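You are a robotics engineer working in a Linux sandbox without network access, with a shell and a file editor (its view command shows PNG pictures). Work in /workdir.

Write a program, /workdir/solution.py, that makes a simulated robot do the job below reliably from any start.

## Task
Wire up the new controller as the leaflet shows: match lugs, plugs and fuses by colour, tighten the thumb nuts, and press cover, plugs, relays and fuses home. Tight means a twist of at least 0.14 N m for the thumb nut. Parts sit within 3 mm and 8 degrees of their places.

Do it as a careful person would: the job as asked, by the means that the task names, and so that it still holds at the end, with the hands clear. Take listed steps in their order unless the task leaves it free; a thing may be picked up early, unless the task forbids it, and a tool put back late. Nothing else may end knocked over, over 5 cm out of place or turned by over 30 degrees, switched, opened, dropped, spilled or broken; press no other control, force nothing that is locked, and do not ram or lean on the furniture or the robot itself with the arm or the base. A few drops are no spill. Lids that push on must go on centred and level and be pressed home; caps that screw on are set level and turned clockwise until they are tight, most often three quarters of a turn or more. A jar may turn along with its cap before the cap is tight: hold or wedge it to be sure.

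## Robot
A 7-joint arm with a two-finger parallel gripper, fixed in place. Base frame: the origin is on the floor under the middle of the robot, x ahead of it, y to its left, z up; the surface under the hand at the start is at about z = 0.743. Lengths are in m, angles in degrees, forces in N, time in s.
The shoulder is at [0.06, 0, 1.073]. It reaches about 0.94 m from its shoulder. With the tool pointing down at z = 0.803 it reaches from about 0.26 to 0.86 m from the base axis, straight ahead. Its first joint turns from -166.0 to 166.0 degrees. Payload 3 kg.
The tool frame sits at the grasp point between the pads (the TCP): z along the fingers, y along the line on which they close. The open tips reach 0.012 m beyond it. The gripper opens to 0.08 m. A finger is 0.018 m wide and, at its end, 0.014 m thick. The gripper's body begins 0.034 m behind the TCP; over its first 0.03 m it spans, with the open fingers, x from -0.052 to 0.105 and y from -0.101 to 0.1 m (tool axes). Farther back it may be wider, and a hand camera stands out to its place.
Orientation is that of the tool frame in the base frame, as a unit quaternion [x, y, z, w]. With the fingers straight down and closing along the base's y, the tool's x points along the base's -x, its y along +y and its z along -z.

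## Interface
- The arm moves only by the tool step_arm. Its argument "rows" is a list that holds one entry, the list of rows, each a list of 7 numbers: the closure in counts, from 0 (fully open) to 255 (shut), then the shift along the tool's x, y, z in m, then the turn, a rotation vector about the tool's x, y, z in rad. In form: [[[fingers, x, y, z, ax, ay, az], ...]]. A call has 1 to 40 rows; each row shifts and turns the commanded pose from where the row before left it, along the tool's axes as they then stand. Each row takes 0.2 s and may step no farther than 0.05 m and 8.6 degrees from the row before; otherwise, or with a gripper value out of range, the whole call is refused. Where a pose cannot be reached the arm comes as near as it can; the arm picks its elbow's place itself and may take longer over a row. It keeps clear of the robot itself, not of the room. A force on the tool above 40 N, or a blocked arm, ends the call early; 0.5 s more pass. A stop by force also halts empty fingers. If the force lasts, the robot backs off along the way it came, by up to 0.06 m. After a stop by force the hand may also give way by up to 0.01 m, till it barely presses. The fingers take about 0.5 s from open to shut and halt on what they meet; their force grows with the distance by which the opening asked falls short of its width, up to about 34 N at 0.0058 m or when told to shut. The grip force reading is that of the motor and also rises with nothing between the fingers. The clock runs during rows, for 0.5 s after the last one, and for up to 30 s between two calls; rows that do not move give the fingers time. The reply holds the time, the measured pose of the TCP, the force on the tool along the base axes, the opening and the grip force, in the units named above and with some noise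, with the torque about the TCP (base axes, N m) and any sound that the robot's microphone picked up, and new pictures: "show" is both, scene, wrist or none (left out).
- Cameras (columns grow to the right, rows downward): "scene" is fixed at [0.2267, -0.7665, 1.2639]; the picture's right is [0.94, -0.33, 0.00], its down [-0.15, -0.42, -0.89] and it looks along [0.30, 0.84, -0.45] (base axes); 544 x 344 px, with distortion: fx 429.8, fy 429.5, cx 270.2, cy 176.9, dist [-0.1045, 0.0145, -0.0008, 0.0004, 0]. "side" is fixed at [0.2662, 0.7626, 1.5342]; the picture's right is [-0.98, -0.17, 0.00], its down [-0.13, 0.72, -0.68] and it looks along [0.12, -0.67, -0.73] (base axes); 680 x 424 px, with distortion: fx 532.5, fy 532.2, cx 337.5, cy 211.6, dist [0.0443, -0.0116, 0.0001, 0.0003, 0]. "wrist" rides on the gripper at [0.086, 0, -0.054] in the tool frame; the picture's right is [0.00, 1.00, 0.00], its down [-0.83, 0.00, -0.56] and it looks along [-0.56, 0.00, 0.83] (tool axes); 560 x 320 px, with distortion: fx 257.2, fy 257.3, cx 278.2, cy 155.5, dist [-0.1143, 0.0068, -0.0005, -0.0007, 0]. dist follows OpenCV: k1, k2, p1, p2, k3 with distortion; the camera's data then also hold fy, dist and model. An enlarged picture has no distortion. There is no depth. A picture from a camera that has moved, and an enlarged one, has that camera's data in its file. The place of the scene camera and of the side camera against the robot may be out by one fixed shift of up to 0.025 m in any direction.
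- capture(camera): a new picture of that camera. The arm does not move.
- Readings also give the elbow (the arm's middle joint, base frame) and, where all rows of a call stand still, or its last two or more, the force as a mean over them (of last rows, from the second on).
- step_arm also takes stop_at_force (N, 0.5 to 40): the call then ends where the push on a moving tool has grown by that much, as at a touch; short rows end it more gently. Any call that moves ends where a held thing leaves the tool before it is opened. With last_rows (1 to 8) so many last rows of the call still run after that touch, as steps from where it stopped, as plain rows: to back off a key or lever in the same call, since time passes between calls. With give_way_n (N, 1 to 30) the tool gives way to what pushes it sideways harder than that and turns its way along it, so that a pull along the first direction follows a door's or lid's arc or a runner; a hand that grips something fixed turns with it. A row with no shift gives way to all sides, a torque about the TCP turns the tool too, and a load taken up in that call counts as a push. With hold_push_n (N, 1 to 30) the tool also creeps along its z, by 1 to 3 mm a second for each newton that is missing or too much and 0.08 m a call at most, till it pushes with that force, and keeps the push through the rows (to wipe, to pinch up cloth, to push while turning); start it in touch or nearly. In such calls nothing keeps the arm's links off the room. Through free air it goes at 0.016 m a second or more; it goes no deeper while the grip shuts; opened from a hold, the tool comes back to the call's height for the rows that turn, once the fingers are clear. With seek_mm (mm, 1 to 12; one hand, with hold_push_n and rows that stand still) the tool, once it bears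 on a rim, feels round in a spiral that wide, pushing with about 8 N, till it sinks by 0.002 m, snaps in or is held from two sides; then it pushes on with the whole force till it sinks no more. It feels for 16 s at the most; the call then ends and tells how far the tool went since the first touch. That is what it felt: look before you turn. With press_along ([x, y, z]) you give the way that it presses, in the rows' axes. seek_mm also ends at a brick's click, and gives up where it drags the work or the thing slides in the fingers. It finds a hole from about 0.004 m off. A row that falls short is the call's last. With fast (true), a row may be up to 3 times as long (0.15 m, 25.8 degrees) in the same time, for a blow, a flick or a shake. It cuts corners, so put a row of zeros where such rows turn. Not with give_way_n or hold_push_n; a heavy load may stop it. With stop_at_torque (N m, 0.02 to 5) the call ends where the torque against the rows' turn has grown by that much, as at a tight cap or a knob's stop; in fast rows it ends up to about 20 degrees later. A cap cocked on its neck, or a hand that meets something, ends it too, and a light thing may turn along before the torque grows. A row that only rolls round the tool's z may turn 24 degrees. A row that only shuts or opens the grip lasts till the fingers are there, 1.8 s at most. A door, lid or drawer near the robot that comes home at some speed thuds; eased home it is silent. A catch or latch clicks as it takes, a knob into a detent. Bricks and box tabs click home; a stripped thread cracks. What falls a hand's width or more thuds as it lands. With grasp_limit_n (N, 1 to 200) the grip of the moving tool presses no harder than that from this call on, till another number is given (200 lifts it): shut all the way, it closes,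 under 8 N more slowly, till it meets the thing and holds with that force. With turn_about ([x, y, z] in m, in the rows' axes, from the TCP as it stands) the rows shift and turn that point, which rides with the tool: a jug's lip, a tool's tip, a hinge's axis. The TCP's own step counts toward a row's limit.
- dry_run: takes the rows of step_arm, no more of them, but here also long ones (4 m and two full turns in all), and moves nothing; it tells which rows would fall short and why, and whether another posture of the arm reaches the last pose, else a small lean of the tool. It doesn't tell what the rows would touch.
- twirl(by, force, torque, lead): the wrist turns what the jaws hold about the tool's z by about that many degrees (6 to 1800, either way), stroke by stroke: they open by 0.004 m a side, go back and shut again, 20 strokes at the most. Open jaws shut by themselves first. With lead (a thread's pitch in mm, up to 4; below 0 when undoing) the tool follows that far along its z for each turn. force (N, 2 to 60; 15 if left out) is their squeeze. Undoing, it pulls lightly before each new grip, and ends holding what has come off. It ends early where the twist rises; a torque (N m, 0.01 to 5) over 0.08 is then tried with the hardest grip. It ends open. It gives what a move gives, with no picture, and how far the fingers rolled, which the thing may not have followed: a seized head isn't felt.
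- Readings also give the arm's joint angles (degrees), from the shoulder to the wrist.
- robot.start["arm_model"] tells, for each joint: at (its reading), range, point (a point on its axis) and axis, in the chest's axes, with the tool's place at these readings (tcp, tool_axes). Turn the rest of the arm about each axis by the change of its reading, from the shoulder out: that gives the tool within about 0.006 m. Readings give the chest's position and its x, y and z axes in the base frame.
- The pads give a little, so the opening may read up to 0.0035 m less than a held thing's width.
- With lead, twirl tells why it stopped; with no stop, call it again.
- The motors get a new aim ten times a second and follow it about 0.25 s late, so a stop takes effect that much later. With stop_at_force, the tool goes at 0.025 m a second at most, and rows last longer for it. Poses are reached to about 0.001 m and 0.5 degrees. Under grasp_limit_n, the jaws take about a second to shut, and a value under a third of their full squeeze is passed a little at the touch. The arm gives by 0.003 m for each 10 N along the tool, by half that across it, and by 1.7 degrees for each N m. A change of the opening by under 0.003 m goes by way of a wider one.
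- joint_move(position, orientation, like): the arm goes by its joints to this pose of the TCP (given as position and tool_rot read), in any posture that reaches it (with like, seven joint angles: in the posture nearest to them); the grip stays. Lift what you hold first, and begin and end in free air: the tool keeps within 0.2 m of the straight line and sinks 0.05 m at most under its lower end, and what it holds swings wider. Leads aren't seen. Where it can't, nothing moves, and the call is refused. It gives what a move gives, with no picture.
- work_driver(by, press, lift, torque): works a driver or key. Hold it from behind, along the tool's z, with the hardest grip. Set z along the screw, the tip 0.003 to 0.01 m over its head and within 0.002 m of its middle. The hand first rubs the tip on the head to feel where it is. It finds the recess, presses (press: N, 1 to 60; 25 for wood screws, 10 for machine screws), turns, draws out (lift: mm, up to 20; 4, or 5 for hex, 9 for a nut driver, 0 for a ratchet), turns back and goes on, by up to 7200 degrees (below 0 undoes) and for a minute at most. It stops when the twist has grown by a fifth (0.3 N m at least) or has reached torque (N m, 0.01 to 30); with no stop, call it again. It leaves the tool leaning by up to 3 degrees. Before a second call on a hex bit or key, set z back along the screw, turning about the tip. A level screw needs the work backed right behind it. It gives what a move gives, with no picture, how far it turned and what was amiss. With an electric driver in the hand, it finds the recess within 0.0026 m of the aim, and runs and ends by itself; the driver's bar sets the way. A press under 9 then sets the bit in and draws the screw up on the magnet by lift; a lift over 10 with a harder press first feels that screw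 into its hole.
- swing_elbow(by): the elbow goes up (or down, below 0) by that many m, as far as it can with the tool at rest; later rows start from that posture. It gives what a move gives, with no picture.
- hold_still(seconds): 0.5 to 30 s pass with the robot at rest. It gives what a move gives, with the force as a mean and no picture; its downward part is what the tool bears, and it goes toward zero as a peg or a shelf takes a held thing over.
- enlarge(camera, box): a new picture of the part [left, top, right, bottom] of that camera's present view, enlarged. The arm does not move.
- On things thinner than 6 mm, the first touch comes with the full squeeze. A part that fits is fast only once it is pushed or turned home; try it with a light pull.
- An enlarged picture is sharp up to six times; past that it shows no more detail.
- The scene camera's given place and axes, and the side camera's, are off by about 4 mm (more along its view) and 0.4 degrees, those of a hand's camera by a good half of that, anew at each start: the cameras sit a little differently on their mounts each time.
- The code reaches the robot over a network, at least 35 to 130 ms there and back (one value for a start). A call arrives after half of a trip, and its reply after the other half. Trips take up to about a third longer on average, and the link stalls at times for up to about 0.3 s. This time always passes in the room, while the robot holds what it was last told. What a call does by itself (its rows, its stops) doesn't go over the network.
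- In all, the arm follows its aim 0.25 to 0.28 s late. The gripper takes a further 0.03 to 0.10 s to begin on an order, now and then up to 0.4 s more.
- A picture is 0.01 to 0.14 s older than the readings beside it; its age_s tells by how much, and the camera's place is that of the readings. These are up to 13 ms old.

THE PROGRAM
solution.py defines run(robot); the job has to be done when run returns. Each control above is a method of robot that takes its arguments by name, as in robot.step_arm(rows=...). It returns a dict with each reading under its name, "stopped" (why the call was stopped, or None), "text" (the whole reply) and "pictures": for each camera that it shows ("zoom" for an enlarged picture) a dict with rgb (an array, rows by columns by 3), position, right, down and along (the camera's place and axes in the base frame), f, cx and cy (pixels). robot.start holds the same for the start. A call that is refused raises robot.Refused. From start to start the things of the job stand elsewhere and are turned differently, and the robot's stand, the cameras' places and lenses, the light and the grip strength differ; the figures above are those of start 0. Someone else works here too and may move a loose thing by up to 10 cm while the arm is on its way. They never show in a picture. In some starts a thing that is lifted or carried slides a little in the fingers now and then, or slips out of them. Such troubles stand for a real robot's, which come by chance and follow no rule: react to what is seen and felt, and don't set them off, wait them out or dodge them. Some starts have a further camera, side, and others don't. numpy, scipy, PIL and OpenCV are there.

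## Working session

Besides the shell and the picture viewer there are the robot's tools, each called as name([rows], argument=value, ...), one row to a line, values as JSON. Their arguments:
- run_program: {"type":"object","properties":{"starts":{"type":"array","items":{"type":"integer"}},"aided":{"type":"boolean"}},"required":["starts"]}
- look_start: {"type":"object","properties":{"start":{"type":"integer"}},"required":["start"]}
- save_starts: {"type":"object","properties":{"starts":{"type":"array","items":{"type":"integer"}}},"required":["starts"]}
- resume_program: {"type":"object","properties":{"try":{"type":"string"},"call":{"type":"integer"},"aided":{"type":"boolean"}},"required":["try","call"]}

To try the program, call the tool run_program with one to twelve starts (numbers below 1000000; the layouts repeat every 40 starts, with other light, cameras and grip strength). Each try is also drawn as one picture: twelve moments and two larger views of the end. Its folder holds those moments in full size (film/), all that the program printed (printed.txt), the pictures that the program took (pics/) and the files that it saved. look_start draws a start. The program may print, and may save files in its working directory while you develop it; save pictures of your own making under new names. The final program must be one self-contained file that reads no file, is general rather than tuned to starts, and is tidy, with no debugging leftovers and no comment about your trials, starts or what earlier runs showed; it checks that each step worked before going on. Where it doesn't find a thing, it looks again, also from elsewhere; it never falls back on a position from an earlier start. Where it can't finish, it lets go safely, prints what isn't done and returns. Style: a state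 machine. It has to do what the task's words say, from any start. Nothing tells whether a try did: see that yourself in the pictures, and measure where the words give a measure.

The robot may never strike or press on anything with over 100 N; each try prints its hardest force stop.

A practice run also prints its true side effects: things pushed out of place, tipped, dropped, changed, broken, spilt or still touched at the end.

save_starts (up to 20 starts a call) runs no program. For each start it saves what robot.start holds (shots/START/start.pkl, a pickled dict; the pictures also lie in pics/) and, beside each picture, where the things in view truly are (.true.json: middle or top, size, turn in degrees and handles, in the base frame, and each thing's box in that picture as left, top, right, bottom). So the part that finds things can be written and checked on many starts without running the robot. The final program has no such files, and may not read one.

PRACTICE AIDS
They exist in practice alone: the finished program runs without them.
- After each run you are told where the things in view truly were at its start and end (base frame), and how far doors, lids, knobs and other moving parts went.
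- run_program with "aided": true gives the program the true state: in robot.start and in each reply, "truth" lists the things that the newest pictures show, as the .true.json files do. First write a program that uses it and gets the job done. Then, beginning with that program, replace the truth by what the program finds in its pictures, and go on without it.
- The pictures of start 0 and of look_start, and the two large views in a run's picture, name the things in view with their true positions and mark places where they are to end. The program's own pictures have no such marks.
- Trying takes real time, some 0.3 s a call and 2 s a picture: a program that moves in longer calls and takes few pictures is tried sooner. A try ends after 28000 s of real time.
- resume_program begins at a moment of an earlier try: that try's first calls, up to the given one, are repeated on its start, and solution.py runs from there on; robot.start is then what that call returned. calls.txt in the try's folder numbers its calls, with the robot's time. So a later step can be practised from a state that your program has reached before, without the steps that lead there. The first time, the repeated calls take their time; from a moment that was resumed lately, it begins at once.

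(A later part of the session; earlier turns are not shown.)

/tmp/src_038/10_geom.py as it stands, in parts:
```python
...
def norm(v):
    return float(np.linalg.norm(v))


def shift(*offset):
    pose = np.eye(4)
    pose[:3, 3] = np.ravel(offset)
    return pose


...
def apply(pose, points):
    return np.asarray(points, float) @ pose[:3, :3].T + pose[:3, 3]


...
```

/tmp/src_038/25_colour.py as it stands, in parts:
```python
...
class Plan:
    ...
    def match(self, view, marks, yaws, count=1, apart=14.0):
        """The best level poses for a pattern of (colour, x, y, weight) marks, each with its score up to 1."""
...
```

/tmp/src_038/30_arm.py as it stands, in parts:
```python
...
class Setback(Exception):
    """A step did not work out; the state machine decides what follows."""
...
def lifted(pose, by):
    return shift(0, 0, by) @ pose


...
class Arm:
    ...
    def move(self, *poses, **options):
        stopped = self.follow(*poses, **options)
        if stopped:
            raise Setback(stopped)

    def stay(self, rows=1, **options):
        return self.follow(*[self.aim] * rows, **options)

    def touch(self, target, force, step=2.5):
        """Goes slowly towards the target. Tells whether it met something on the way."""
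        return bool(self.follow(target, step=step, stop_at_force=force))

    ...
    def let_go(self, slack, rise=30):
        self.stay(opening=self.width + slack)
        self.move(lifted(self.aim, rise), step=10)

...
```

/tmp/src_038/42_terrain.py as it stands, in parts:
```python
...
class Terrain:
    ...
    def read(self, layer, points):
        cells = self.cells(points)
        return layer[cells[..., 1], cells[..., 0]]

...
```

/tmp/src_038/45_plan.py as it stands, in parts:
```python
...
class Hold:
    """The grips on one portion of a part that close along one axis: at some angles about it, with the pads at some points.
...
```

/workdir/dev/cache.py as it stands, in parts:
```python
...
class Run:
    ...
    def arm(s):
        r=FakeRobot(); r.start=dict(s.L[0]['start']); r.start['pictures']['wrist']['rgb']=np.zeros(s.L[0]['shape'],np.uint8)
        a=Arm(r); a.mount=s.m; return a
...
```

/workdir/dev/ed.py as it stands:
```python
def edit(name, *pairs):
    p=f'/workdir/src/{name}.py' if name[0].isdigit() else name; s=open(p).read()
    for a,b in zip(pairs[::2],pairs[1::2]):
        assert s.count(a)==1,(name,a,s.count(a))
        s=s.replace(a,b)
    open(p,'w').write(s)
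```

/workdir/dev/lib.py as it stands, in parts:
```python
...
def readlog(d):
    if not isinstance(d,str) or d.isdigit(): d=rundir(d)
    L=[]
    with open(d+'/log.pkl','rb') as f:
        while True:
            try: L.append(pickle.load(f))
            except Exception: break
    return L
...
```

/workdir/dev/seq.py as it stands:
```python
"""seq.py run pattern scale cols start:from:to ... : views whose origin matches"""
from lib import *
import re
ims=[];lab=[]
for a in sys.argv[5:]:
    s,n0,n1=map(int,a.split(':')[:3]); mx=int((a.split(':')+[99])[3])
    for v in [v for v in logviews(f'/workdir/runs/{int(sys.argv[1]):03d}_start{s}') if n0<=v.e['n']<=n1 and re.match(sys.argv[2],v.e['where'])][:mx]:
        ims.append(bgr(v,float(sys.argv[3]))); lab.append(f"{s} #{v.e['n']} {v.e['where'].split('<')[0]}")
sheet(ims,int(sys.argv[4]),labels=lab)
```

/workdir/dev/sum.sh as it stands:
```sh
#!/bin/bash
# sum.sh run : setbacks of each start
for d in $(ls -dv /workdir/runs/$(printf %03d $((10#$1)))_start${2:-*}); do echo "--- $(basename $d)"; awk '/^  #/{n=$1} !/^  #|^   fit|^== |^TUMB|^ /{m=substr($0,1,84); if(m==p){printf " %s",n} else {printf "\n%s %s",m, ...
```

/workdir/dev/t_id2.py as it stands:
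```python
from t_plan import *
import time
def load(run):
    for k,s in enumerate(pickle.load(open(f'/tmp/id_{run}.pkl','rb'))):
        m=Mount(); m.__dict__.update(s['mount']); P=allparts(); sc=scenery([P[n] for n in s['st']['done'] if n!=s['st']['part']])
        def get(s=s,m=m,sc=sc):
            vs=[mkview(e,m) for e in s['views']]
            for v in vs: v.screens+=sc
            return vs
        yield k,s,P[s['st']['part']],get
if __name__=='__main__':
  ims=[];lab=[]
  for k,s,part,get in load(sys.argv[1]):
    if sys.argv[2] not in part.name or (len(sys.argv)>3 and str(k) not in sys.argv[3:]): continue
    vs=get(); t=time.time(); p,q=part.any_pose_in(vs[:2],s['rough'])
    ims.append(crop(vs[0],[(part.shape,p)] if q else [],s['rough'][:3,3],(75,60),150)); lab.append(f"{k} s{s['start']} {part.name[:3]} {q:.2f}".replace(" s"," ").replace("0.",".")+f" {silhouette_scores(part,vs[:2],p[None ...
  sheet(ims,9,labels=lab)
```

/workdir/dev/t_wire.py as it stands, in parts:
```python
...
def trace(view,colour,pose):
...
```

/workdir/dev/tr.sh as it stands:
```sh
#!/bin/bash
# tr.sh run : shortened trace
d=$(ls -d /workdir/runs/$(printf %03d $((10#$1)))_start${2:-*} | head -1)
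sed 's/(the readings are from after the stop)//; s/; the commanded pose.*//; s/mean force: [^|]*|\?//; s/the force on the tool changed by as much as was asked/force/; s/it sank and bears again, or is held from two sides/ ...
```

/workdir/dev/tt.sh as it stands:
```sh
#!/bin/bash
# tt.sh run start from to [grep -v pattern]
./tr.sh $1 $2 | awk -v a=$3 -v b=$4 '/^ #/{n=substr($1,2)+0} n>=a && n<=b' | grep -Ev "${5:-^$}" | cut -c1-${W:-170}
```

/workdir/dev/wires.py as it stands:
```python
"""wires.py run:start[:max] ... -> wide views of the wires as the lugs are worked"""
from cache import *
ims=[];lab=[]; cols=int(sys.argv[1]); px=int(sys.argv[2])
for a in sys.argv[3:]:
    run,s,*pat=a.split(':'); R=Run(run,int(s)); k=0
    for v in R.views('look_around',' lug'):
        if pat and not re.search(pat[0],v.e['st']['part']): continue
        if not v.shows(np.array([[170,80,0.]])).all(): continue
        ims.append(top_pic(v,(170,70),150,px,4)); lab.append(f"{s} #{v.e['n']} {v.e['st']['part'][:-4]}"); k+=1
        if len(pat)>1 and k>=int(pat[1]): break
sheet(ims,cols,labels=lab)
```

```bash
cd /workdir/dev && cat > t_letgo.py <<'EOF'
from cache import *
import collections
S=collections.defaultdict(list)
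for run in (36,38):
  for d in sorted(glob.glob(f'/workdir/runs/{run:03d}_start*')):
    T=open(d+'/trace.txt').read().split('\n'); ns=[int(re.match(r'  #(\d+)',l).group(1)) for l in T if ' let_go<' in l]
    ns=[n for n in ns if n+1 in ns and n-1 not in ns]
    st=None
    for e in readlog(d):
        if e['kind']=='state': st=e
        if e['kind']=='move' and e['n'] in ns and st['state']!='recover':
            w=1000*e['reply']['width']; F=norm(e['reply']['wrist_force'][:2]); P=e['pose']
            kind=st['part'].split()[-1] if 'relay' not in st['part'] else 'relay'
            front=min(apply(P,[(9,0,12),(-9,0,12),(9,0,3),(-9,0,3)])[:,0])
            S[(st['state'],kind)].append((e['opening']-w,F,front))
            if e['opening']-w>2 or F>3: print(d[-12:],e['n'],st['state'],st['part'],f"short {e['opening']-w:.1f} F {F:.1f} front {front:.1f}",np.round(P[:3,2],2))
for k,v in S.items(): print(k,len(v),np.round(np.percentile(np.array(v),[0,10,50,90,100],axis=0).T,1).tolist())
print(np.sort(np.round(np.array(S[('put_in','lug')])[:,2],1))[:30])
EOF
python t_letgo.py; sed -n 1,60p ../src/15_model.py; cat ../src/42_terrain.py
```

```text
038_start200 51 put_in blue lug short 1.3 F 10.4 front 24.8 [-0.15 -0.01 -0.99]
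038_start200 76 put_in green lug short 7.5 F 0.5 front 24.1 [-0.15  0.   -0.99]
038_start233 71 put_in blue lug short 1.5 F 6.2 front 23.8 [ 0.14  0.   -0.99]
('put_in', 'lug') 120 [[-0.5, -0.3, -0.0, 0.3, 7.5], [0.1, 0.2, 0.6, 1.2, 10.4], [23.8, 25.4, 26.7, 27.8, 31.8]]
('set_down', 'lug') 62 [[-0.4, -0.3, 0.0, 0.3, 0.5], [0.1, 0.2, 0.5, 1.1, 1.8], [29.5, 56.2, 97.6, 278.3, 282.3]]
('put_in', 'cover') 21 [[-0.2, -0.2, 0.0, 0.3, 0.5], [0.0, 0.3, 0.6, 0.9, 1.1], [-0.7, -0.1, 0.0, 0.4, 0.7]]
('put_in', 'plug') 67 [[-0.5, -0.2, 0.1, 0.3, 0.6], [0.2, 0.2, 0.5, 1.0, 1.4], [58.0, 59.4, 61.4, 62.4, 64.0]]
('put_in', 'relay') 44 [[-0.5, -0.3, 0.0, 0.3, 0.4], [0.1, 0.3, 0.7, 1.1, 1.6], [-51.4, -50.2, -48.9, -39.8, -38.8]]
('set_down', 'fuse') 12 [[-0.3, -0.3, -0.1, 0.2, 0.3], [0.0, 0.1, 0.4, 0.8, 1.1], [88.9, 109.1, 115.6, 155.3, 162.5]]
('put_in', 'fuse') 44 [[-0.6, -0.5, 0.0, 0.2, 0.4], [0.1, 0.3, 0.6, 0.9, 1.2], [-45.4, -41.7, -21.3, 10.5, 10.8]]
('finish', 'cover') 19 [[-0.3, -0.2, 0.0, 0.2, 0.6], [0.1, 0.2, 0.6, 1.3, 1.5], [-5.9, -3.4, -1.6, 0.3, 17.8]]
('set_down', 'cover') 4 [[-0.3, -0.2, 0.0, 0.2, 0.3], [0.3, 0.3, 0.5, 1.0, 1.2], [-90.4, -90.3, 37.2, 253.8, 292.0]]
('finish', 'relay') 1 [[0.0, 0.0, 0.0, 0.0, 0.0], [0.4, 0.4, 0.4, 0.4, 0.4], [-40.6, -40.6, -40.6, -40.6, -40.6]]
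('finish', 'plug') 3 [[0.0, 0.0, 0.0, 0.0, 0.0], [0.5, 0.6, 0.6, 0.7, 0.7], [63.4, 63.5, 63.8, 64.9, 65.2]]
('set_down', 'relay') 4 [[0.0, 0.0, 0.0, 0.1, 0.2], [0.2, 0.3, 0.6, 0.8, 0.8], [119.5, 119.8, 125.7, 157.3, 168.7]]
('set_down', 'stud') 11 [[-0.6, -0.4, -0.1, 0.1, 0.4], [0.1, 0.1, 0.5, 0.9, 1.9], [65.4, 76.4, 81.9, 115.0, 169.3]]
[23.8 24.1 24.6 24.8 24.9 25.1 25.1 25.1 25.2 25.2 25.3 25.4 25.4 25.4 25.4 25.5 25.6 25.6 25.6 25.6 25.6 25.7 25.8 25.8 25.9 25.9 25.9 25.9 26.  26.1]
# --------------------------------------------------------------------------- the board and the hand

SURFACE_HEIGHT = 743.0
TABLE = -3.0
BENCH_FRONT = -125.0
BENCH_BACK = 349.0
BENCH_SEAM = 370.0
STUDS = {"black": -84.0, "blue": -42.0, "green": 0.0, "yellow": 42.0, "red": 84.0}
PLUG_SOCKETS = {"white": -148.0, "orange": -186.0, "purple": -224.0}
RELAY_SOCKETS = [(-40.0, -158.0, 22.0), (-40.0, -215.0, 22.0)]
FUSE_HOLDERS = {"green": (10.0, -270.0, 18.0), "orange": (-40.0, -270.0, 18.0)}
RELAY_NESTS = [(-5.0, 263.0, 13.0), (-5.0, 320.0, 13.0)]
FUSE_NESTS = [(-5.0, 170.0, 13.0), (-5.0, 212.0, 13.0)]
OUTLET = np.array([178.0, -20.0, 3.0])
STUD_TOP = 27.0
RING_SEAT = 17.3

BOARD = Shape(
    [box(35.8, 15.9, (8, 30), at=(0, y, 0)) for y in (-113, 113)]
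    + [box((39.1, 57), 22.9, (6.7, 24), at=(0, y, 0)) for y in PLUG_SOCKETS.values()]
    + [box(34, 32, (-22, 0), at=p) for p in RELAY_SOCKETS]
    + [box(13.7, 31.7, (-18, 0), at=p) for p in FUSE_HOLDERS.values()]
    + [box(50, 244, (0, 8), traced=False), box((16, 40), 208, (0, 12.5), traced=False),
       box((-74, -56), (-131, 82), (0, 19), traced=False),
       box((178, 350), (-63, 23), (0, 40), traced=False)]
    + [box(50, 2.2, (8, 24), at=(0, y, 0), traced=False) for y in (-63, -21, 21, 63)]
    + [box((-58, -14), 12, (10, 22), at=(0, y, 0), traced=False) for y in STUDS.values()]
    + [cylinder(8, (8, RING_SEAT), at=(0, y, 0), traced=False) for y in STUDS.values()]
    + [cylinder(2.5, (8, STUD_TOP), at=(0, y, 0), traced=False) for y in STUDS.values()]
    + [box((24, 39), 8, (0, 19), at=(0, y, 0), traced=False) for y in PLUG_SOCKETS.values()]
    + [box((39, 56), 22, (0, 6.7), at=(0, y, 0), traced=False) for y in PLUG_SOCKETS.values()],
    [rectangle(18, 27.9, 12.65) + (29, y, 0) for c, y in STUDS.items() if c != "yellow"]
    + [rectangle(24, 40, 0.1) + (x, y, 0) for x, y, _ in FUSE_HOLDERS.values()],
    spacing=2.0)

PLATE = Shape([box((-80, 355), (-300, 135), (TABLE, 0), traced=False), box((40, 355), (135, 250), (TABLE, 0), traced=False)])
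LEAFLET = Shape([box((362 + 0.6 * z, 520), 450, (0, z), traced=False) for z in range(12, 260, 12)])
TRAY = Shape([box((-30, 20), (150, 344), (TABLE, -1), traced=False)]
             + [box(32, 14, (-14, 0), at=p, traced=False) for p in FUSE_NESTS]
             + [box(32, 30, (-14, 0), at=p, traced=False) for p in RELAY_NESTS])

# Coloured spots by which the board is first made out: colour, x, y, weight.
LANDMARKS = (
    [("blue", x + dx, y + dy, 1) for x, y, _ in RELAY_SOCKETS for dx in (-8, 8) for dy in (-8, 8)]
    + [("yellow", x, y, 1) for x in (-15, 15) for y in (-113, -63, -21, 21, 63, 113)]
    + [(c, x, y, 1) for c, y in STUDS.items() if c != "black" for x in (-28, 29)]
    + [(c, x, y, 1) for c, y in PLUG_SOCKETS.items() if c != "white" for x in (44, 52)]
    + [("grey", x, y, 1) for x in (-105, 85) for y in (-240, -160, -80, 0)])

DOWN = turn(Y, 180)
CAMERA = shift(85.55, 0, -54.1) @ turn(Y, -34.23) @ turn(Z, 90)


def finger_shape(side):
    def section(z, half_width, inner, outer):
        return [(x, side * y, z) for x in (-half_width, half_width) for y in (inner, outer)]

    return Shape([Solid(section(12.2, 8.8, 0, 13.5) + section(-6.3, 8.8, 0, 14.5)),
                  Solid(section(-6.3, 8.8, 7, 14.5) + section(-36, 10.5, 12, 26.5), traced=False)])

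# --------------------------------------------------------------------------- what stands on the bench

def disc(diameter):
    return cv2.getStructuringElement(cv2.MORPH_ELLIPSE, (diameter, diameter))


class Terrain:
    """Heights over the bench on a millimetre grid: the bare ground, what is fixed, and loose things as last seen."""

    CORNER = np.array([-260, -520])
    SIZE = np.array([780, 1200])

    def __init__(self):
        self.ground = np.full(self.SIZE[::-1], TABLE, np.float32)
        self.stamp(self.ground, PLATE)
        self.loose = self.ground.copy()
        self.seen = np.zeros(self.ground.shape, bool)
        self.x, self.y = np.meshgrid(*[c + np.arange(n, dtype=np.float32) for c, n in zip(self.CORNER, self.SIZE)])
        self.fixed = self.built_on = self.open = None
        self.furnish([], None)

    def cells(self, points):
        return np.clip(np.rint(np.asarray(points)[..., :2] - self.CORNER), 0, self.SIZE - 1).astype(np.int32)

    def read(self, layer, points):
        cells = self.cells(points)
        return layer[cells[..., 1], cells[..., 0]]

    def stamp(self, layer, shape, pose=np.eye(4)):
        for solid in shape.solids:
            corners = apply(pose, solid.corners)
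            inside = cv2.fillConvexPoly(np.zeros(layer.shape, np.uint8), cv2.convexHull(self.cells(corners)), 1) > 0
            layer[inside] = np.maximum(layer[inside], corners[:, 2].max())

    def furnish(self, installed, lost_at):
        """Notes what is fixed. Loose parts are expected on top of that only around a point where one was lost."""
        self.fixed, taken = self.ground.copy(), self.ground.copy()
        for part in installed:
            self.stamp(taken, part.shape, part.seat)
        self.stamp(self.fixed, BOARD)
        self.stamp(self.fixed, LEAFLET)
        self.fixed = np.maximum(self.fixed, taken)
        self.built_on = self.fixed > self.ground
        self.stamp(self.fixed, TRAY)
        self.open = ~self.built_on & (self.x > BENCH_FRONT - 8) & (self.x < BENCH_BACK)
        if lost_at is not None:
            self.open |= (np.hypot(self.x - lost_at[0], self.y - lost_at[1]) < 70) & (taken == self.ground)

    def is_open(self, points):
        """Whether a loose part can lie there."""
        return self.read(self.open, points)

    def floor(self, point):
        return self.read(self.fixed if self.read(self.built_on, point) else self.ground, point)

    def in_sight(self, point, eye):
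        """Whether nothing fixed stands between the eye and the near side of a thing at the point."""
        line = np.linspace(point + 12 * unit((eye - point) * (1, 1, 0)), eye, 80)
        return (self.read(self.fixed, line) < np.maximum(line[:, 2], 15)).all()

    def heights_in(self, view, shape, pose):
        """The heights of the loose things in one view, told by their width; infinite where it shows nothing."""
        def pixels(above):
            return view.project(np.dstack([self.x, self.y, self.fixed + above]))

        others = np.ones(view.rgb.shape[:2], np.uint8)
        for solid in shape.solids if shape else []:
            cv2.fillConvexPoly(others, view.outline(apply(pose, solid.corners)), 0)
        for solid in BOARD.solids:
            if view.shows(solid.corners, -200).all():
                cv2.fillConvexPoly(others, view.outline(solid.corners), 0)
        others = cv2.erode(others, disc(2 * int(1 + 1.5 * view.f / view.eye[2]) + 1))
        black = body_map(view, "black", lettered=True) * others
        coloured = np.max([colour_map(view, colour) for colour in HUES], axis=0) * others
        bench, seam = self.x > BENCH_FRONT, np.abs(self.y - BENCH_SEAM) < 9
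        height = np.zeros(self.ground.shape, np.float32)
        for tall, black_width, coloured_width in ((4.6, 3, 3), (11, 8, 7), (21, 15, 27), (30, 25, 60)):
            low, high = pixels(0.3 * tall), pixels(0.85 * tall)
            for image, width, where in ((black, black_width, bench & (~seam | (tall > 20))), (coloured, coloured_width, True)):
                mask = (np.minimum(view.sample(low, image), view.sample(high, image)) > 0.58) & where
                height[cv2.morphologyEx(mask.astype(np.uint8), cv2.MORPH_OPEN, disc(width)) > 0] = tall
        height[(height > 10) & (self.fixed > 10)] = 29
        height[self.built_on] = 0
        flat = pixels(0)
        shown = ((flat >= 0) & (flat < np.minimum(view.size, view.centre + (9 * view.f, 0.22 * view.f)))).all(axis=2)
        return np.where(shown, height, np.inf)

    def survey(self, views, shape=None, pose=None):
        """Notes the loose things that the views show, all but the given one."""
        height = np.min([self.heights_in(view, shape, pose) for view in views], axis=0)
        shown = np.isfinite(height)
        self.loose[shown] = np.where(height > 0, self.fixed + height, self.ground)[shown]
        self.seen |= shown

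    def relief(self, margin):
        """All heights, each spread sideways by the margin."""
        return cv2.dilate(np.maximum(self.fixed, self.loose), disc(2 * margin + 1))

    def intrusion(self, relief, hands, openings):
        """How far each of the hand's poses would have to rise to be clear of the relief."""
        points = HAND_POINTS @ hands[:, :3, :3].transpose(0, 2, 1) + hands[:, None, :3, 3]
        points += HAND_SIDES[:, None] * (np.reshape(openings, (-1, 1)) / 2 * hands[:, :3, 1])[:, None]
        return (self.read(relief, points) - points[..., 2]).max(axis=1)

    def room(self, passable):
        """For each place, the distance to the bench's edge or to the nearest thing higher than `passable`."""
        free = (self.relief(0) < self.ground + passable) & (self.x > BENCH_FRONT)
        return cv2.distanceTransform(free.astype(np.uint8), cv2.DIST_L2, 5)

    def free_spots(self, near, count, least_room, passable):
        """Places on level ground close to a point, with nothing higher than `passable` around them."""
        brush = disc(2 * least_room - 15)
        usable = (cv2.dilate(self.ground, brush) == cv2.erode(self.ground, brush)) & (cv2.erode(self.seen.astype(np.uint8), brush) > 0)
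        usable &= (self.x > BENCH_FRONT + 45) & (self.x < 300) & (self.y > -290) & (self.y < BENCH_SEAM - 40)
        room = self.room(passable)
        merit = 1000 + np.minimum(room, 2 * least_room) - 0.4 * np.hypot(self.x - near[0], self.y - near[1])
        merit = np.where(usable & (room > least_room), merit, 0).astype(np.float32)
        spots = []
        while len(spots) < count and merit.max() > 0:
            row, column = np.unravel_index(merit.argmax(), merit.shape)
            spots.append(np.array([self.x[row, column], self.y[row, column], self.ground[row, column]], float))
            cv2.circle(merit, (int(column), int(row)), 50, 0.0, -1)
        return spots
```

```bash
cd /workdir/dev && grep -n "let_go(" ../src/*.py; python - <<'EOF'
from ed import edit
edit('30_arm','''    def let_go(self, slack, rise=30):
        self.stay(opening=self.width + slack)
        self.move(lifted(self.aim, rise), step=10)
''','''    def let_go(self, slack, way_out=Z):
        """Opens the fingers and lifts them. Where they have no room to open, they first ease along the way out."""
        width = self.width
        for _ in range(4):
            self.stay(opening=width + slack)
            if self.opening - self.width < 1.2:
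                break
            self.stay(opening=width + 1)
            self.touch(shift(3 * way_out) @ self.aim, 15)
        self.move(lifted(self.aim, 30), step=10)
''')
edit('50_kinds','''    holds = [Hold((24, 11.2, 8), -Y, (-10, 0, 10), [(-8.8, 0, 5.2)]),
             Hold((24, 11.2, 8), Y, (-10, 0, 10), [(-8.8, 0, 5.2)], cost=1.5),
''','''    holds = [*(Hold((24, 11.2, 8), side * Y, [lean], [(-11 if lean else -9.5, 0, 5.2)], cost=1.5 * (side > 0))
               for side in (-1, 1) for lean in (-10, 0, 10)),
''','''                return arm.let_go(8)
        raise Setback("the ring''','''                return arm.let_go(8, X)
        raise Setback("the ring''')
EOF
./sum.sh 38 | cut -c1-150 | awk '/start201/{p=1} p' | head -90; python wires.py 5 240 38:202:green:15
```

```text
../src/30_arm.py:184:    def let_go(self, slack, rise=30):
../src/50_kinds.py:202:                return arm.let_go(6)
../src/50_kinds.py:370:                return arm.let_go(8)
../src/60_job.py:180:        self.arm.let_go(8)
../src/60_job.py:355:        arm.let_go(8 if arm.opening < 20 else 0)
--- 038_start201
yellow lug: it is not home yet #95 #116
relay 1: the arm fell short of its goal #824
The controller is wired up. #974
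--- 038_start202
green lug: it is no longer where it was seen #139
green lug: it is nowhere to be seen #396 #624
SKIPPED green lug #630
yellow lug: the red lug is in the way #633
yellow lug: the ring does not go over the stud #676
yellow lug: it has slid in the fingers #679
red lug: there was no room to grip it #770
cover: stopped in row 3: the held thing left the tool; the commanded pose is now the #1171
white plug: the fingers meet something beside it #1226 #1255
white plug: there was no room to grip it #1277
OUT OF TIME #1312
Not done: orange plug, purple plug, relay 1, relay 2, green fuse, orange fuse. #1317
--- 038_start206
green fuse: stopped in row 3: the held thing left the tool; the commanded pose is no #781
The controller is wired up. #873
--- 038_start207
black lug: the blue lug is in the way #15
blue lug: the fingers do not hold it as planned #25
black lug: the blue lug is in the way #32
blue lug: there was no room to grip it #42
black lug: the blue lug is in the way #49
blue lug: there was no room to grip it #61
black lug: the blue lug is in the way #77 #158
blue lug: the fingers meet something beside it #342 #370
blue lug: there was no room to grip it #387
blue lug: the fingers do not hold it as planned #502
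blue lug: the green lug is in the way #619 #650
green lug: the yellow lug is in the way #659
yellow lug: stopped in row 5: the force on the tool changed by as much as was asked; #674
blue lug: the nut blue stud is in the way #686
blue lug: the nut black stud is in the way #716 #743
blue lug: the nut blue stud is in the way #785
nut blue: it is no longer where it was seen #792
blue lug: the nut green stud is in the way #825
blue lug: the nut red stud is in the way #853
blue lug: the nut blue stud is in the way #892
blue lug: the nut green stud is in the way #925
blue lug: the nut yellow stud is in the way #954
blue lug: the green fuse is in the way #979
blue lug: the nut yellow stud is in the way #1012
nut yellow: the fingers meet something beside it #1034
blue lug: the green fuse is in the way #1047
green fuse: it is nowhere to be seen #1261
blue lug: the nut yellow stud is in the way #1274
OUT OF TIME #1300
Not done: blue lug, green lug, yellow lug, red lug, nut black stud, thu #1305
--- 038_start211
green fuse: there was no room to grip it #804
green fuse: the fingers do not hold it as planned #822
The controller is wired up. #932
--- 038_start217
yellow lug: it is not home yet #205
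yellow lug: stopped in row 2: the force on the tool passed its limit at 40 N (the re #219
yellow lug: it is not home yet #232
red lug: it is not home yet #299
The controller is wired up. #1131
--- 038_start218
nut black: the arm fell short of its goal #147
nut black: it is no longer where it was seen #175
nut green: stopped in row 7: the held thing left the tool; the com #376
nut green: the arm fell short of its goal #393
cover: it does not go in #777
relay 2: the arm fell short of its goal #915
The controller is wired up. #1028
--- 038_start219
yellow lug: the red lug is in the way #164
blue lug: it is not seen at its seat #240
green fuse: the fingers meet something beside it #953 #981
The controller is wired up. #1087
--- 038_start230
yellow lug: it is not home yet #174 #198
relay 2: stopped in row 10: the held thing left the tool; the commanded pose is now  #845
The controller is wired up. #1013
--- 038_start233
blue lug: stopped in row 3: the held thing left the tool; the commanded pose is now  #44
blue lug: it is not home yet #76 #104
green lug: the red lug is in the way #126
red lug: the fingers do not hold it as planned #136
green lug: the red lug is in the way #144
cover: the fingers do not hold it as planned #739
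The controller is wired up. #983
--- 038_start238
nut green: the fingers do not hold it as planned #340
relay 1: stopped in row 12: the held thing left the tool; the commanded pose is now  #715
relay 1: the fingers do not hold it as planned #738
```

View /tmp/m.png

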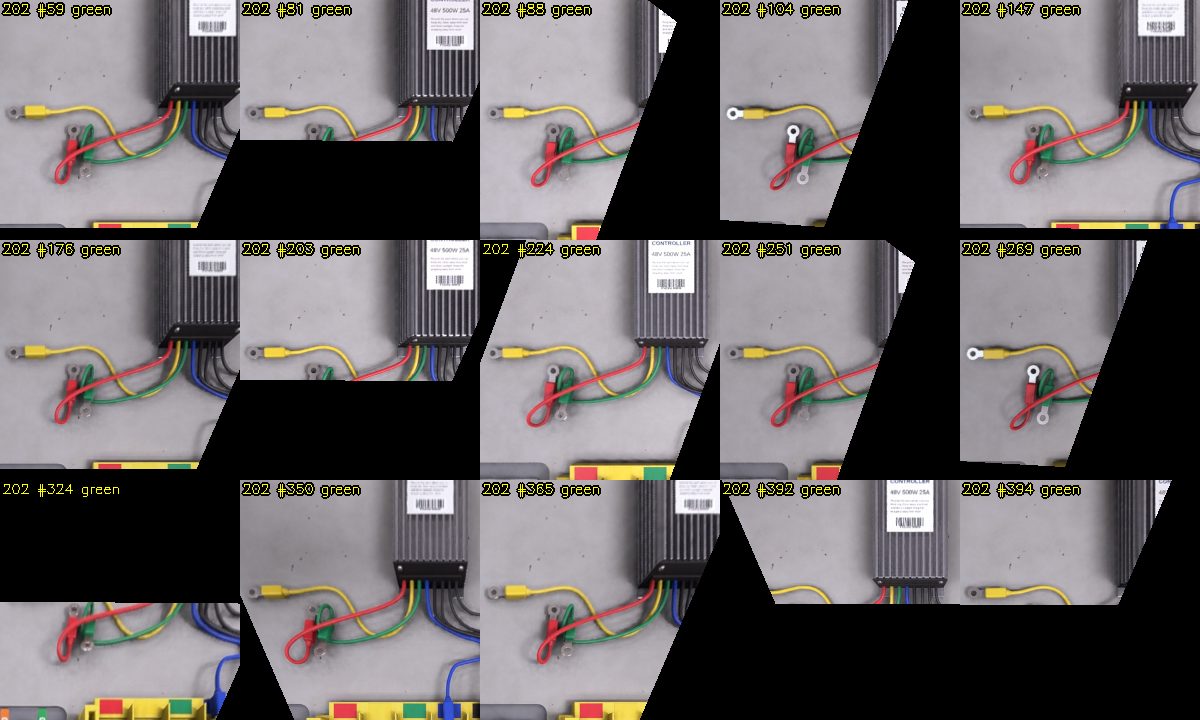

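```bash
cd /workdir/dev && W=130 ./tt.sh 38 202 58 140 'travel|stay|look ' | head -60; python seq.py 38 'identify|views_from|approach' 0.5 4 202:58:140:16
```

```text
 #59 view 16 look_around<search at [150. 150. 5.]
 #60 view 17 identify<identify at [148. 109. 6.]
 fit lying_pose q0.32 at[148.3 109.9 5.6] x[-0.93 0.36 -0.02] z[-0.01 0.03 1. ]
 fit lying_pose q0.41 at[148.8 109.1 5.4] moved[-0.5 0. 0. 3.2 0.1 -1.4]
 fit lying_pose q0.32 at[148.3 109.9 5.6] x[-0.93 0.36 -0.02] z[-0.01 0.03 1. ]
 #62 view 18 views_from_around<identify at [148. 109. 6.]
 #64 view 19 views_from_around<identify at [148. 109. 6.]
 fit any_pose_in q0.44 at[141.6 109.8 4.6] x[0.4 -0.35 -0.85] z[0.38 0.9 -0.2 ]
 fit any_pose_in q0.00 at[141.6 109.8 4.6] x[0.4 -0.35 -0.85] z[0.38 0.9 -0.2 ]
 fit identify q0.00 at[147.7 109.5 5.5] x[0.92 -0.38 0. ] z[0. 0. 1.]
 #66 view 20 identify<identify at [122. 102. 6.]
 fit lying_pose q0.32 at[123.7 102.7 5.6] x[0.27 0.96 -0.02] z[0.01 0.01 1. ]
 fit lying_pose q0.80 at[128.8 130.4 6. ] moved[-0.1 -0.4 0.1 0.3 1.2 0.6]
 fit lying_pose q0.32 at[123.7 102.7 5.6] x[0.27 0.96 -0.02] z[0.01 0.01 1. ]
 #68 view 21 views_from_around<identify at [122. 102. 6.]
 #70 view 22 views_from_around<identify at [122. 102. 6.]
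 fit any_pose_in q0.32 at[120.5 103.2 10.1] x[0. 0.83 0.56] z[-0.25 -0.54 0.8 ]
 fit any_pose_in q0.32 at[120.5 103.2 10.1] x[0. 0.83 0.56] z[-0.25 -0.54 0.8 ]
 fit identify q0.32 at[120.5 103.2 10.1] x[0. 0.83 0.56] z[-0.25 -0.54 0.8 ]
 #72 view 23 identify<identify at [175. -7. 6.]
 fit lying_pose q0.24 at[175.7 -5.4 5.4] x[-0.99 0.12 -0.01] z[-0.01 0.01 1. ]
 fit lying_pose q0.50 at[170.2 -29.7 5.9] moved[0.9 0.2 0. -0.6 1.4 -1.1]
 fit lying_pose q0.24 at[175.7 -5.4 5.4] x[-0.99 0.12 -0.01] z[-0.01 0.01 1. ]
 #73 view 24 identify<identify at [158. 0. 6.]
 fit lying_pose q0.29 at[159.1 0.9 5.5] x[0.85 -0.53 -0.04] z[0.02 -0.04 1. ]
 fit lying_pose q0.52 at[132. -51.3 5.1] moved[-0.7 -0. 0.1 -1.5 0.7 -1.3]
 fit lying_pose q0.29 at[159.1 0.9 5.5] x[0.85 -0.53 -0.04] z[0.02 -0.04 1. ]
 #75 view 25 views_from_around<identify at [158. 0. 6.]
 #77 view 26 views_from_around<identify at [158. 0. 6.]
 fit any_pose_in q0.38 at[164.9 -0.9 9.1] x[-0.88 0.45 0.15] z[0.46 0.73 0.5 ]
 fit any_pose_in q0.38 at[164.9 -0.9 9.1] x[-0.88 0.45 0.15] z[0.46 0.73 0.5 ]
 fit identify q0.38 at[164.9 -0.9 9.1] x[-0.88 0.45 0.15] z[0.46 0.73 0.5 ]
 #79 t154 unwind<look_around p[109.3 50.5 226.4] y11 l0 d[0. 0. 0.] F[-0.6 0.4 -0.2] w18.8/0 
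 #81 view 27 look_around<search at [260. 130. 5.]
 #82 view 28 identify<identify at [144. 108. 6.]
 fit lying_pose q0.49 at[143.1 108.4 5.5] x[-0.99 0.12 -0. ] z[-0.01 -0.01 1. ]
 fit lying_pose q0.86 at[129.1 130.5 5.1] moved[0.1 0.4 0.1 3.9 2.7 -1. ]
 fit lying_pose q0.49 at[143.1 108.4 5.5] x[-0.99 0.12 -0. ] z[-0.01 -0.01 1. ]
 #84 view 29 views_from_around<identify at [144. 108. 6.]
 #86 view 30 views_from_around<identify at [144. 108. 6.]
 fit any_pose_in q0.43 at[140.2 111.3 8.4] x[0.46 -0.36 -0.81] z[0.36 0.91 -0.2 ]
 fit any_pose_in q0.00 at[140.2 111.3 8.4] x[0.46 -0.36 -0.81] z[0.36 0.91 -0.2 ]
 fit identify q0.00 at[143.9 108.1 5.5] x[1. -0.07 0. ] z[0. 0. 1.]
 #88 view 31 look_around<search at [150. 150. 5.]
 #89 view 32 identify<identify at [-10. 176. 2.]
 fit lying_pose q0.20 at[-11.5 176.4 2.5] x[1. -0.04 0.05] z[-0.05 0.01 1. ]
 fit lying_pose q0.26 at[-21. 178.7 2.3] moved[0.1 0.3 0. -0.1 -1. 3.5]
 fit lying_pose q0.20 at[-11.5 176.4 2.5] x[1. -0.04 0.05] z[-0.05 0.01 1. ]
 #90 view 33 identify<identify at [144. 111. 6.]
 fit lying_pose q0.35 at[143.6 112.6 5.6] x[-0.9 0.43 -0.02] z[-0.02 0. 1. ]
 fit lying_pose q0.84 at[128.8 131.1 5.2] moved[0.1 0.1 -0. 2. -1.2 0.1]
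 fit lying_pose q0.35 at[143.6 112.6 5.6] x[-0.9 0.43 -0.02] z[-0.02 0. 1. ]
 #92 view 34 views_from_around<identify at [144. 111. 6.]
 #94 view 35 views_from_around<identify at [144. 111. 6.]
 fit any_pose_in q0.34 at[137.8 114.2 15.3] x[-0.51 0.45 0.73] z[0.03 0.86 -0.5 ]
 fit any_pose_in q0.34 at[137.8 114.2 15.3] x[-0.51 0.45 0.73] z[0.03 0.86 -0.5 ]
 fit identify q0.34 at[137.8 114.2 15.3] x[-0.51 0.45 0.73] z[0.03 0.86 -0.5 ]
 #96 view 36 identify<identify at [120. 104. 6.]
 fit lying_pose q0.27 at[120.7 103.9 5.5] x[-0. 1. -0.04] z[0.02 0.04 1. ]
 fit lying_pose q0.83 at[128.7 130.5 6.1] moved[0.1 -0.4 0.2 -5.8 1.1 0. ]
```

View /tmp/m.png

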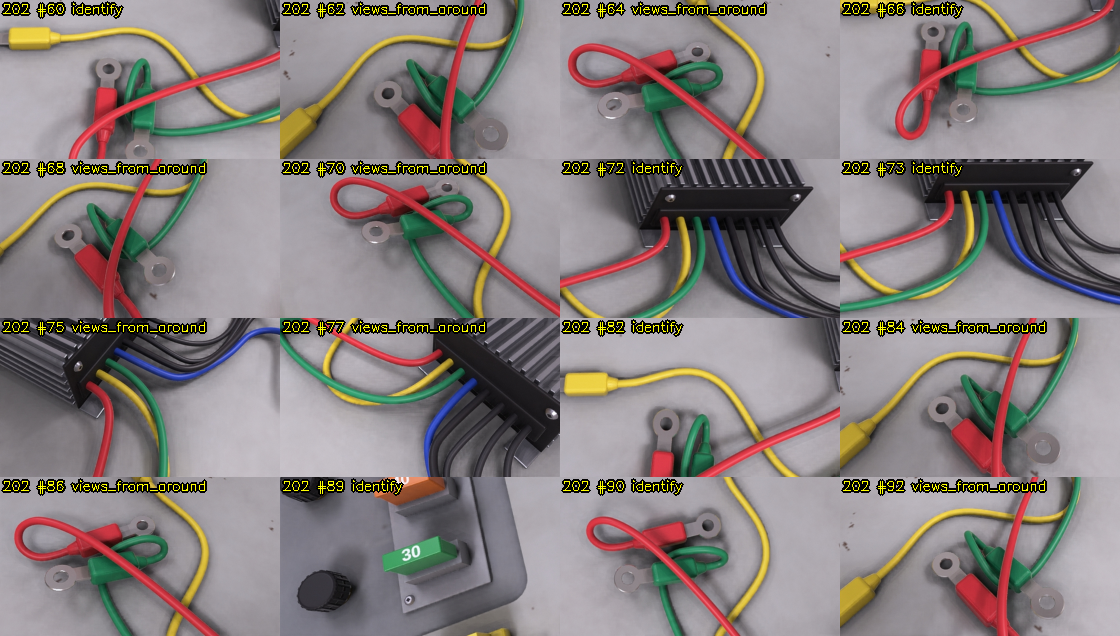

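```bash
cd /workdir && cat src/27_search.py; sed -n 95,177p src/20_view.py
```

```text
# --------------------------------------------------------------------------- silhouettes

CHANCE = np.random.default_rng(1)


def body_map(view, colour, lettered):
    """The colour's map, with white lettering and sheen painted over if the part bears any."""
    def closed(image, millimetres):
        return cv2.morphologyEx(image, cv2.MORPH_CLOSE, np.ones([int(millimetres * view.f / view.eye[2]) | 1] * 2))

    plain = colour_map(view, colour)
    if lettered and (colour, lettered) not in view.maps:
        filled = np.minimum(closed(plain, 18), 1.7 * closed(np.maximum(plain, colour_map(view, "white")), 2.5))
        view.maps[colour, lettered] = np.maximum(closed(plain, 3), filled)
    return view.maps[colour, lettered] if lettered else plain


def edge_map(view, blur):
    """The view's edges, spread over some pixels, as vectors at twice their angle."""
    if ("edges", blur) not in view.maps:
        image = np.sqrt(cv2.GaussianBlur(view.rgb, (0, 0), 1.0) + 8)
        gx, gy = cv2.Sobel(image, -1, 1, 0, scale=0.125), cv2.Sobel(image, -1, 0, 1, scale=0.125)
        doubled = np.dstack([(gy * gy - gx * gx).sum(axis=2), -2 * (gx * gy).sum(axis=2)])
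        doubled = unit(doubled) * ramp(np.linalg.norm(doubled, axis=2, keepdims=True) ** 0.5, 0.08, 0.35)
        view.maps["edges", blur] = cv2.GaussianBlur(doubled.astype(np.float32), (0, 0), blur) * np.float32(np.hypot(1, blur / 2.5))
    return view.maps["edges", blur]


def patches(part, view):
    """Where on the bench the view shows patches of the part's colour and thickness, the clearest first."""
    sigma = part.thickness / 2.5 * view.f / view.eye[2]
    shrink = min(1.0, 3.0 / sigma)
    small = cv2.resize(body_map(view, part.colour, bool(part.faces)), None, fx=shrink, fy=shrink, interpolation=cv2.INTER_AREA)
    strength = cv2.GaussianBlur(small, (0, 0), sigma * shrink) - 0.7 * cv2.GaussianBlur(small, (0, 0), 3 * sigma * shrink)
    rows, columns = np.nonzero((strength >= cv2.dilate(strength, np.ones((7, 7)))) & (strength > 0.12))
    order = np.argsort(-strength[rows, columns])
    return view.at_height((np.column_stack([columns, rows])[order] + 0.5) / shrink - 0.5, 10.0)


def silhouette_scores(part, views, poses, band):
    """For each pose, from 0 to 1, how well the part's outline divides its colour from the surroundings."""
    blob = part.blob
    outward = band * unit(blob.n1 + blob.n2)
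    probes = np.vstack([(blob.points + blob.corners.mean(axis=0)) / 2, blob.points - outward, blob.points + outward])
    probes = probes @ poses[:, :3, :3].transpose(0, 2, 1) + poses[:, None, :3, 3]
    total = 0.0
    for view in views:
        eyes = np.einsum("nji,nj->ni", poses[:, :3, :3], view.eye - poses[:, :3, 3])
        front1, front2 = (eyes @ n.T > (blob.points * n).sum(axis=1) for n in (blob.n1, blob.n2))
        rim = front1 != front2
        core, inner, outer = np.split(view.sample(view.project(probes), body_map(view, part.colour, bool(part.faces))), 3, axis=1)
        step = (np.minimum(core + 0.1, inner) - outer) / np.maximum(core.max(axis=1, keepdims=True), 0.4)
        total = total + ((0.6 * ramp(step, 0.05, 0.45) + 0.4 * step) * rim).sum(axis=1) / np.maximum(rim.sum(axis=1), 1)
    return total / len(views)


def colour_share(part, view, pose):
    """How much of the part's colour the view shows where the part would be."""
    core = (part.blob.points + part.blob.corners.mean(axis=0)) / 2
    return float(view.sample(view.project([apply(pose, core)]), body_map(view, part.colour, bool(part.faces))).mean())


def edge_scores(shape, views, poses, band):
    """For each pose, up to 1, how well the shape's edges run along those of the views."""
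    some = slice(None, None, 1 + len(shape.points) // 600)
    points, total = shape.points[some], 0.0
    for view in views:
        eyes = np.einsum("nji,nj->ni", poses[:, :3, :3], view.eye - poses[:, :3, 3])
        front1, front2 = (eyes @ n[some].T > (points * n[some]).sum(axis=1) for n in (shape.n1, shape.n2))
        i, j = np.nonzero((front1 != front2) | (front1 & shape.sharp[some]))
        pixels, ahead = (view.project(np.einsum("nij,nj->ni", poses[i, :3, :3], p[j]) + poses[i, :3, 3])
                         for p in (points, points + 0.1 * shape.tangents[some]))
        (tx, ty), (column, row) = unit(ahead - pixels).T, np.clip(np.rint(pixels), 0, view.size - 1).astype(int).T
        edges = edge_map(view, 2 ** int(np.log2(max(1.0, 0.7 * band * view.pixels_per_mm(poses[0, :3, 3])))))[row, column]
        along = np.clip(edges[:, 0] * (tx * tx - ty * ty) + edges[:, 1] * 2 * tx * ty, 0, 1)
        total = total + np.bincount(i, along, len(poses)) / (np.bincount(i, None, len(poses)) + 5)
    return total / len(views)


def scattered(poses, count, spread):
    """`count` copies of each pose, shifted and turned on the spot by chance; the first stays as it is."""
    out = np.repeat(poses, count, axis=0)
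    noise = CHANCE.normal(size=(len(out), 6)) * spread
    noise[::count] = 0
    out[:, :3, 3] += noise[:, :3]
    out[:, :3, :3] = Rotation.from_rotvec(noise[:, 3:], degrees=True).as_matrix() @ out[:, :3, :3]
    return out


def climb(part, views, poses, spread, band, keep, by_edges=False):
    """Improves the best few of the poses in ever finer random steps. Gives them with their scores, the best first."""
    def judged(width):
        scores = silhouette_scores(part, views, poses, width)
        return 0.4 * scores + edge_scores(part.shape, views, poses, width) if by_edges else scores

    poses = poses[np.argsort(-judged(band))[:keep]]
    finest = max(0.8, 1.8 / min(view.pixels_per_mm(poses[0, :3, 3]) for view in views))
    for share in np.geomspace(1.0, 0.35 * finest / band, 12):
        poses = scattered(poses, 24, share * np.asarray(spread))
        poses = poses[np.arange(0, len(poses), 24) + judged(max(finest, share * band)).reshape(-1, 24).argmax(axis=1)]
    return sorted(zip(poses, judged(finest)), key=lambda found: -found[1])


def sightings(part, view, terrain):
    """Resting poses in which the view may show the part, with their scores, the likeliest first."""
    middle, size = part.blob.corners.mean(axis=0), np.ptp(part.blob.corners, axis=0).max()
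    spots = patches(part, view)
    found = []
    for spot in spots[terrain.is_open(spots) & part.can_be_at(spots)][:20]:
        heights = [terrain.floor(spot) + apply(rest, middle)[2] for rest in part.rests]
        poses = np.array([shift(view.at_height(view.project(spot), z) - apply(rest, middle)) @ rest
                          for rest, z in zip(part.rests, heights)])
        step = part.thickness / 5
        pose, score = climb(part, [view], scattered(poses, int(12 * size), (size / 6, size / 6, 0, 0, 0, 180)),
                            (step, step, 0, 0, 0, 125 * step / size), part.thickness / 3, 4)[0]
        found.append((pose, min(score, 0.1 + colour_share(part, view, pose))))
    found += [(nest, 0.65 * colour_share(part, view, nest)) for nest in part.nests if view.shows(nest[:3, 3])]
    kept = []
    for pose, score in sorted(found, key=lambda f: -f[1]):
        if terrain.is_open(apply(pose, middle)) and all(norm((pose - other)[:2, 3]) > 10 for other, _ in kept):
            kept.append((pose, score))
    return kept


def faces_view(face, pose, view):
    place = pose @ face.place
    return unit(view.eye - place[:3, 3]) @ place[:3, 2] > 0.25


def lettering_score(faces, pose, views):
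    """From 0 to 1, how well the white on the faces lies where it should at this pose."""
    wanted, seen = [[0.0]], [[200.0]]
    for view, face in itertools.product(views, faces):
        if faces_view(face, pose, view):
            white = view.sample(view.project(apply(pose, face.points))).min(axis=2)
            white = np.maximum(white - np.percentile(white, 40), 0)
            seen.append(cv2.GaussianBlur(white, (0, 0), 2.5).ravel())
            wanted.append(cv2.GaussianBlur(face.white, (0, 0), 2.5).ravel())
    return float(unit(np.concatenate(wanted)) @ unit(np.concatenate(seen)))


def follow_wire(view, colour, pose):
    """Points along the wire that leaves a lug, and the turn of the lug that would uncoil the wire and point it at the studs."""
    image = cv2.GaussianBlur(colour_map(view, colour), (0, 0), 1.0)
    cv2.fillConvexPoly(image, view.outline(apply(pose, SLEEVE.corners)), 0.3)
    bends = np.array([-40, -24, -12, -4, 4, 12, 24, 40])
    paths, turns, scores = apply(pose, [[(-17, 0, 0)]]), np.zeros(1), np.zeros(1)
    outward, best = heading(-pose[:3, 0]), (0.0, paths[0], 0.0)
    while len(paths[0]) < 80 and norm((paths[0, -1] - OUTLET)[:2]) > 50:
        paths, turns = np.repeat(paths, len(bends), axis=0), (turns[:, None] + bends).ravel()
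        angles = np.radians(outward + turns)
        tips = paths[:, -1] + 4 * np.column_stack([np.cos(angles), np.sin(angles), 0 * angles])
        fresh = (np.linalg.norm(paths - tips[:, None], axis=2).min(axis=1) > 3.5) & view.shows(tips)
        scores = (scores[:, None] - (bends / 50) ** 2).ravel() + fresh * view.sample(view.project([tips]), image)[0] - 0.35
        order = np.argsort(-scores)
        _, first = np.unique(np.rint(np.column_stack([tips[order, :2] / 2, turns[order] / 15])), axis=0, return_index=True)
        kept = order[np.sort(first)[:300]]
        paths, turns, scores = np.concatenate([paths, tips[:, None]], axis=1)[kept], turns[kept], scores[kept]
        if scores[0] > best[0]:
            best = scores[0], paths[0], turns[0]
    _, path, turned = best
    onward = heading(OUTLET - path[-1])
    return path, turned + wrap(onward - outward - turned) - onward
        slope = np.linalg.norm(profile[:, 4:] + profile[:, 3:-1] - profile[:, 1:-3] - profile[:, :-4], axis=2)
        offsets = offsets[3:-3]
        left, middle, right = slope[:, :-2], slope[:, 1:-1], slope[:, 2:]
        score = np.sqrt(middle) * (middle >= left) * (middle > right) * np.exp(-0.8 * (offsets / reach) ** 2)
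        best = (np.arange(len(pixels)), score.argmax(axis=1))
        bend = np.maximum(2 * middle[best] - left[best] - right[best], 1e-6)
        offset = offsets[best[1]] + step * np.clip(0.5 * (right[best] - left[best]) / bend, -0.5, 0.5)
        self.found = pixels + offset[:, None] * self.normals
        self.weight = np.clip((middle[best] - 0.5) / 2.0, 0, 1) * (score[best] > 0)

    def errors(self, pose):
        return ((self.view.project(apply(pose, self.points)) - self.found) * self.normals).sum(axis=1)


def robust_step(errors, count, weight, spread, prior=None):
    """Least squares with outliers over `count` small changes. prior(change) gives further, plain errors."""
    def linear(function):
        base = function(np.zeros(count))
        return base, np.column_stack([(function(0.01 * e) - base) / 0.01 for e in np.eye(count)])

    base, slope = linear(errors)
    held, held_slope = linear(prior or (lambda change: 0.01 * change))
    change = np.zeros(count)
    for width in (4, 2.5, 1.5, 1, 1):
        w = weight / (1 + ((base + slope @ change) / (width * spread)) ** 2) ** 2 / (4 * spread ** 2)
        change = -np.linalg.solve((slope.T * w) @ slope + held_slope.T @ held_slope + 1e-6 * np.eye(count),
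                                  (slope.T * w) @ base + held_slope.T @ held)
    return change


def agreement(matches, pose, within, least=0.0):
    """The share of the visible edge points at which the pictures have an edge within so many millimetres.

    It is lower if less than the share `least` of the shape is in sight.
    """
    good = [(np.abs(m.errors(pose)) < max(1.0, within * m.view.pixels_per_mm(pose[:3, 3]))) & (m.weight > 0.15)
            for m in matches]
    return sum(g.sum() for g in good) / max(sum(map(len, good)), least * sum(m.most for m in matches), 30)


FAR_REACHES = (3.0, 2.0, 1.4, 0.9, 0.6)
LOOSE_SLACK = (2, 2, 2, 5, 5, 5)


def fit(shape, guess, views, slack, reaches=(2.0, 1.4, 0.9, 0.6, 0.45), pivot=None, screens=()):
    """Moves the shape from the guess until its edges lie on those of the views. Gives pose and agreement.

    slack: how far the guess may be off, along and about the axes of the pivot, or those of the board.
    """
    pivot = shift(guess[:3, 3]) if pivot is None else pivot
    offset, matches = np.zeros(6), []

    def moved(change):
        return pivot @ twist(offset + change) @ inverse(pivot) @ guess

    for reach in reaches:
        pose = moved(0)
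        pixels = [max(2.0, reach * view.pixels_per_mm(pose[:3, 3])) for view in views]
        matches = [EdgeMatch(view, shape, pose, r, screens) for view, r in zip(views, pixels)]
        offset = offset + robust_step(lambda c: np.concatenate([m.errors(moved(c)) for m in matches]), 6,
                                      np.concatenate([m.weight for m in matches]), max(pixels) / 4,
                                      lambda c: (offset + c) / slack)
    return moved(0), agreement(matches, moved(0), 0.25, 0.55)


def likeliest(shape, poses, view, screens=()):
    """Of some poses close to each other, the one in which most of the shape's edges meet an edge of the view."""
    poses = np.asarray(poses)
    index = shape.visible(view, poses[len(poses) // 2], screens)
    if len(index) < 10:
        return poses[len(poses) // 2]
    pixels, ahead = (view.project(points @ poses[:, :3, :3].transpose(0, 2, 1) + poses[:, None, :3, 3])
                     for points in (shape.points[index], shape.points[index] + 0.1 * shape.tangents[index]))
    normals = unit(ahead - pixels)[..., ::-1] * (1, -1)
    image = np.sqrt(cv2.GaussianBlur(view.rgb, (0, 0), 1.0) + 8)
    inner, outer = (view.sample(pixels + side * normals, image) for side in (-1.5, 1.5))
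    return poses[np.minimum(np.linalg.norm(inner - outer, axis=2), 2.0).mean(axis=1).argmax()]


def slides(view, reach):
    """Shifts across the view, by up to `reach` either way."""
    steps = np.linspace(-reach, reach, 31)
    return np.array([shift(view.pose[:3, :3] @ step) for step in grid(steps, steps, [0])])
```

```bash
cd /workdir/dev && cat t_id3.py | head -40; python wires.py 6 200 38:207:lug:24
```

```text
from t_id2 import *
o=[]
for k,s,part,get in load(sys.argv[1]):
    if str(k) in sys.argv[2:]: vs=get(); o.append(f"{k}:{part.any_pose_in(vs[:2],s['rough'])[1]:.2f}/{part.any_pose_in(vs,s['rough'])[1]:.2f}")
print(' '.join(o))
```

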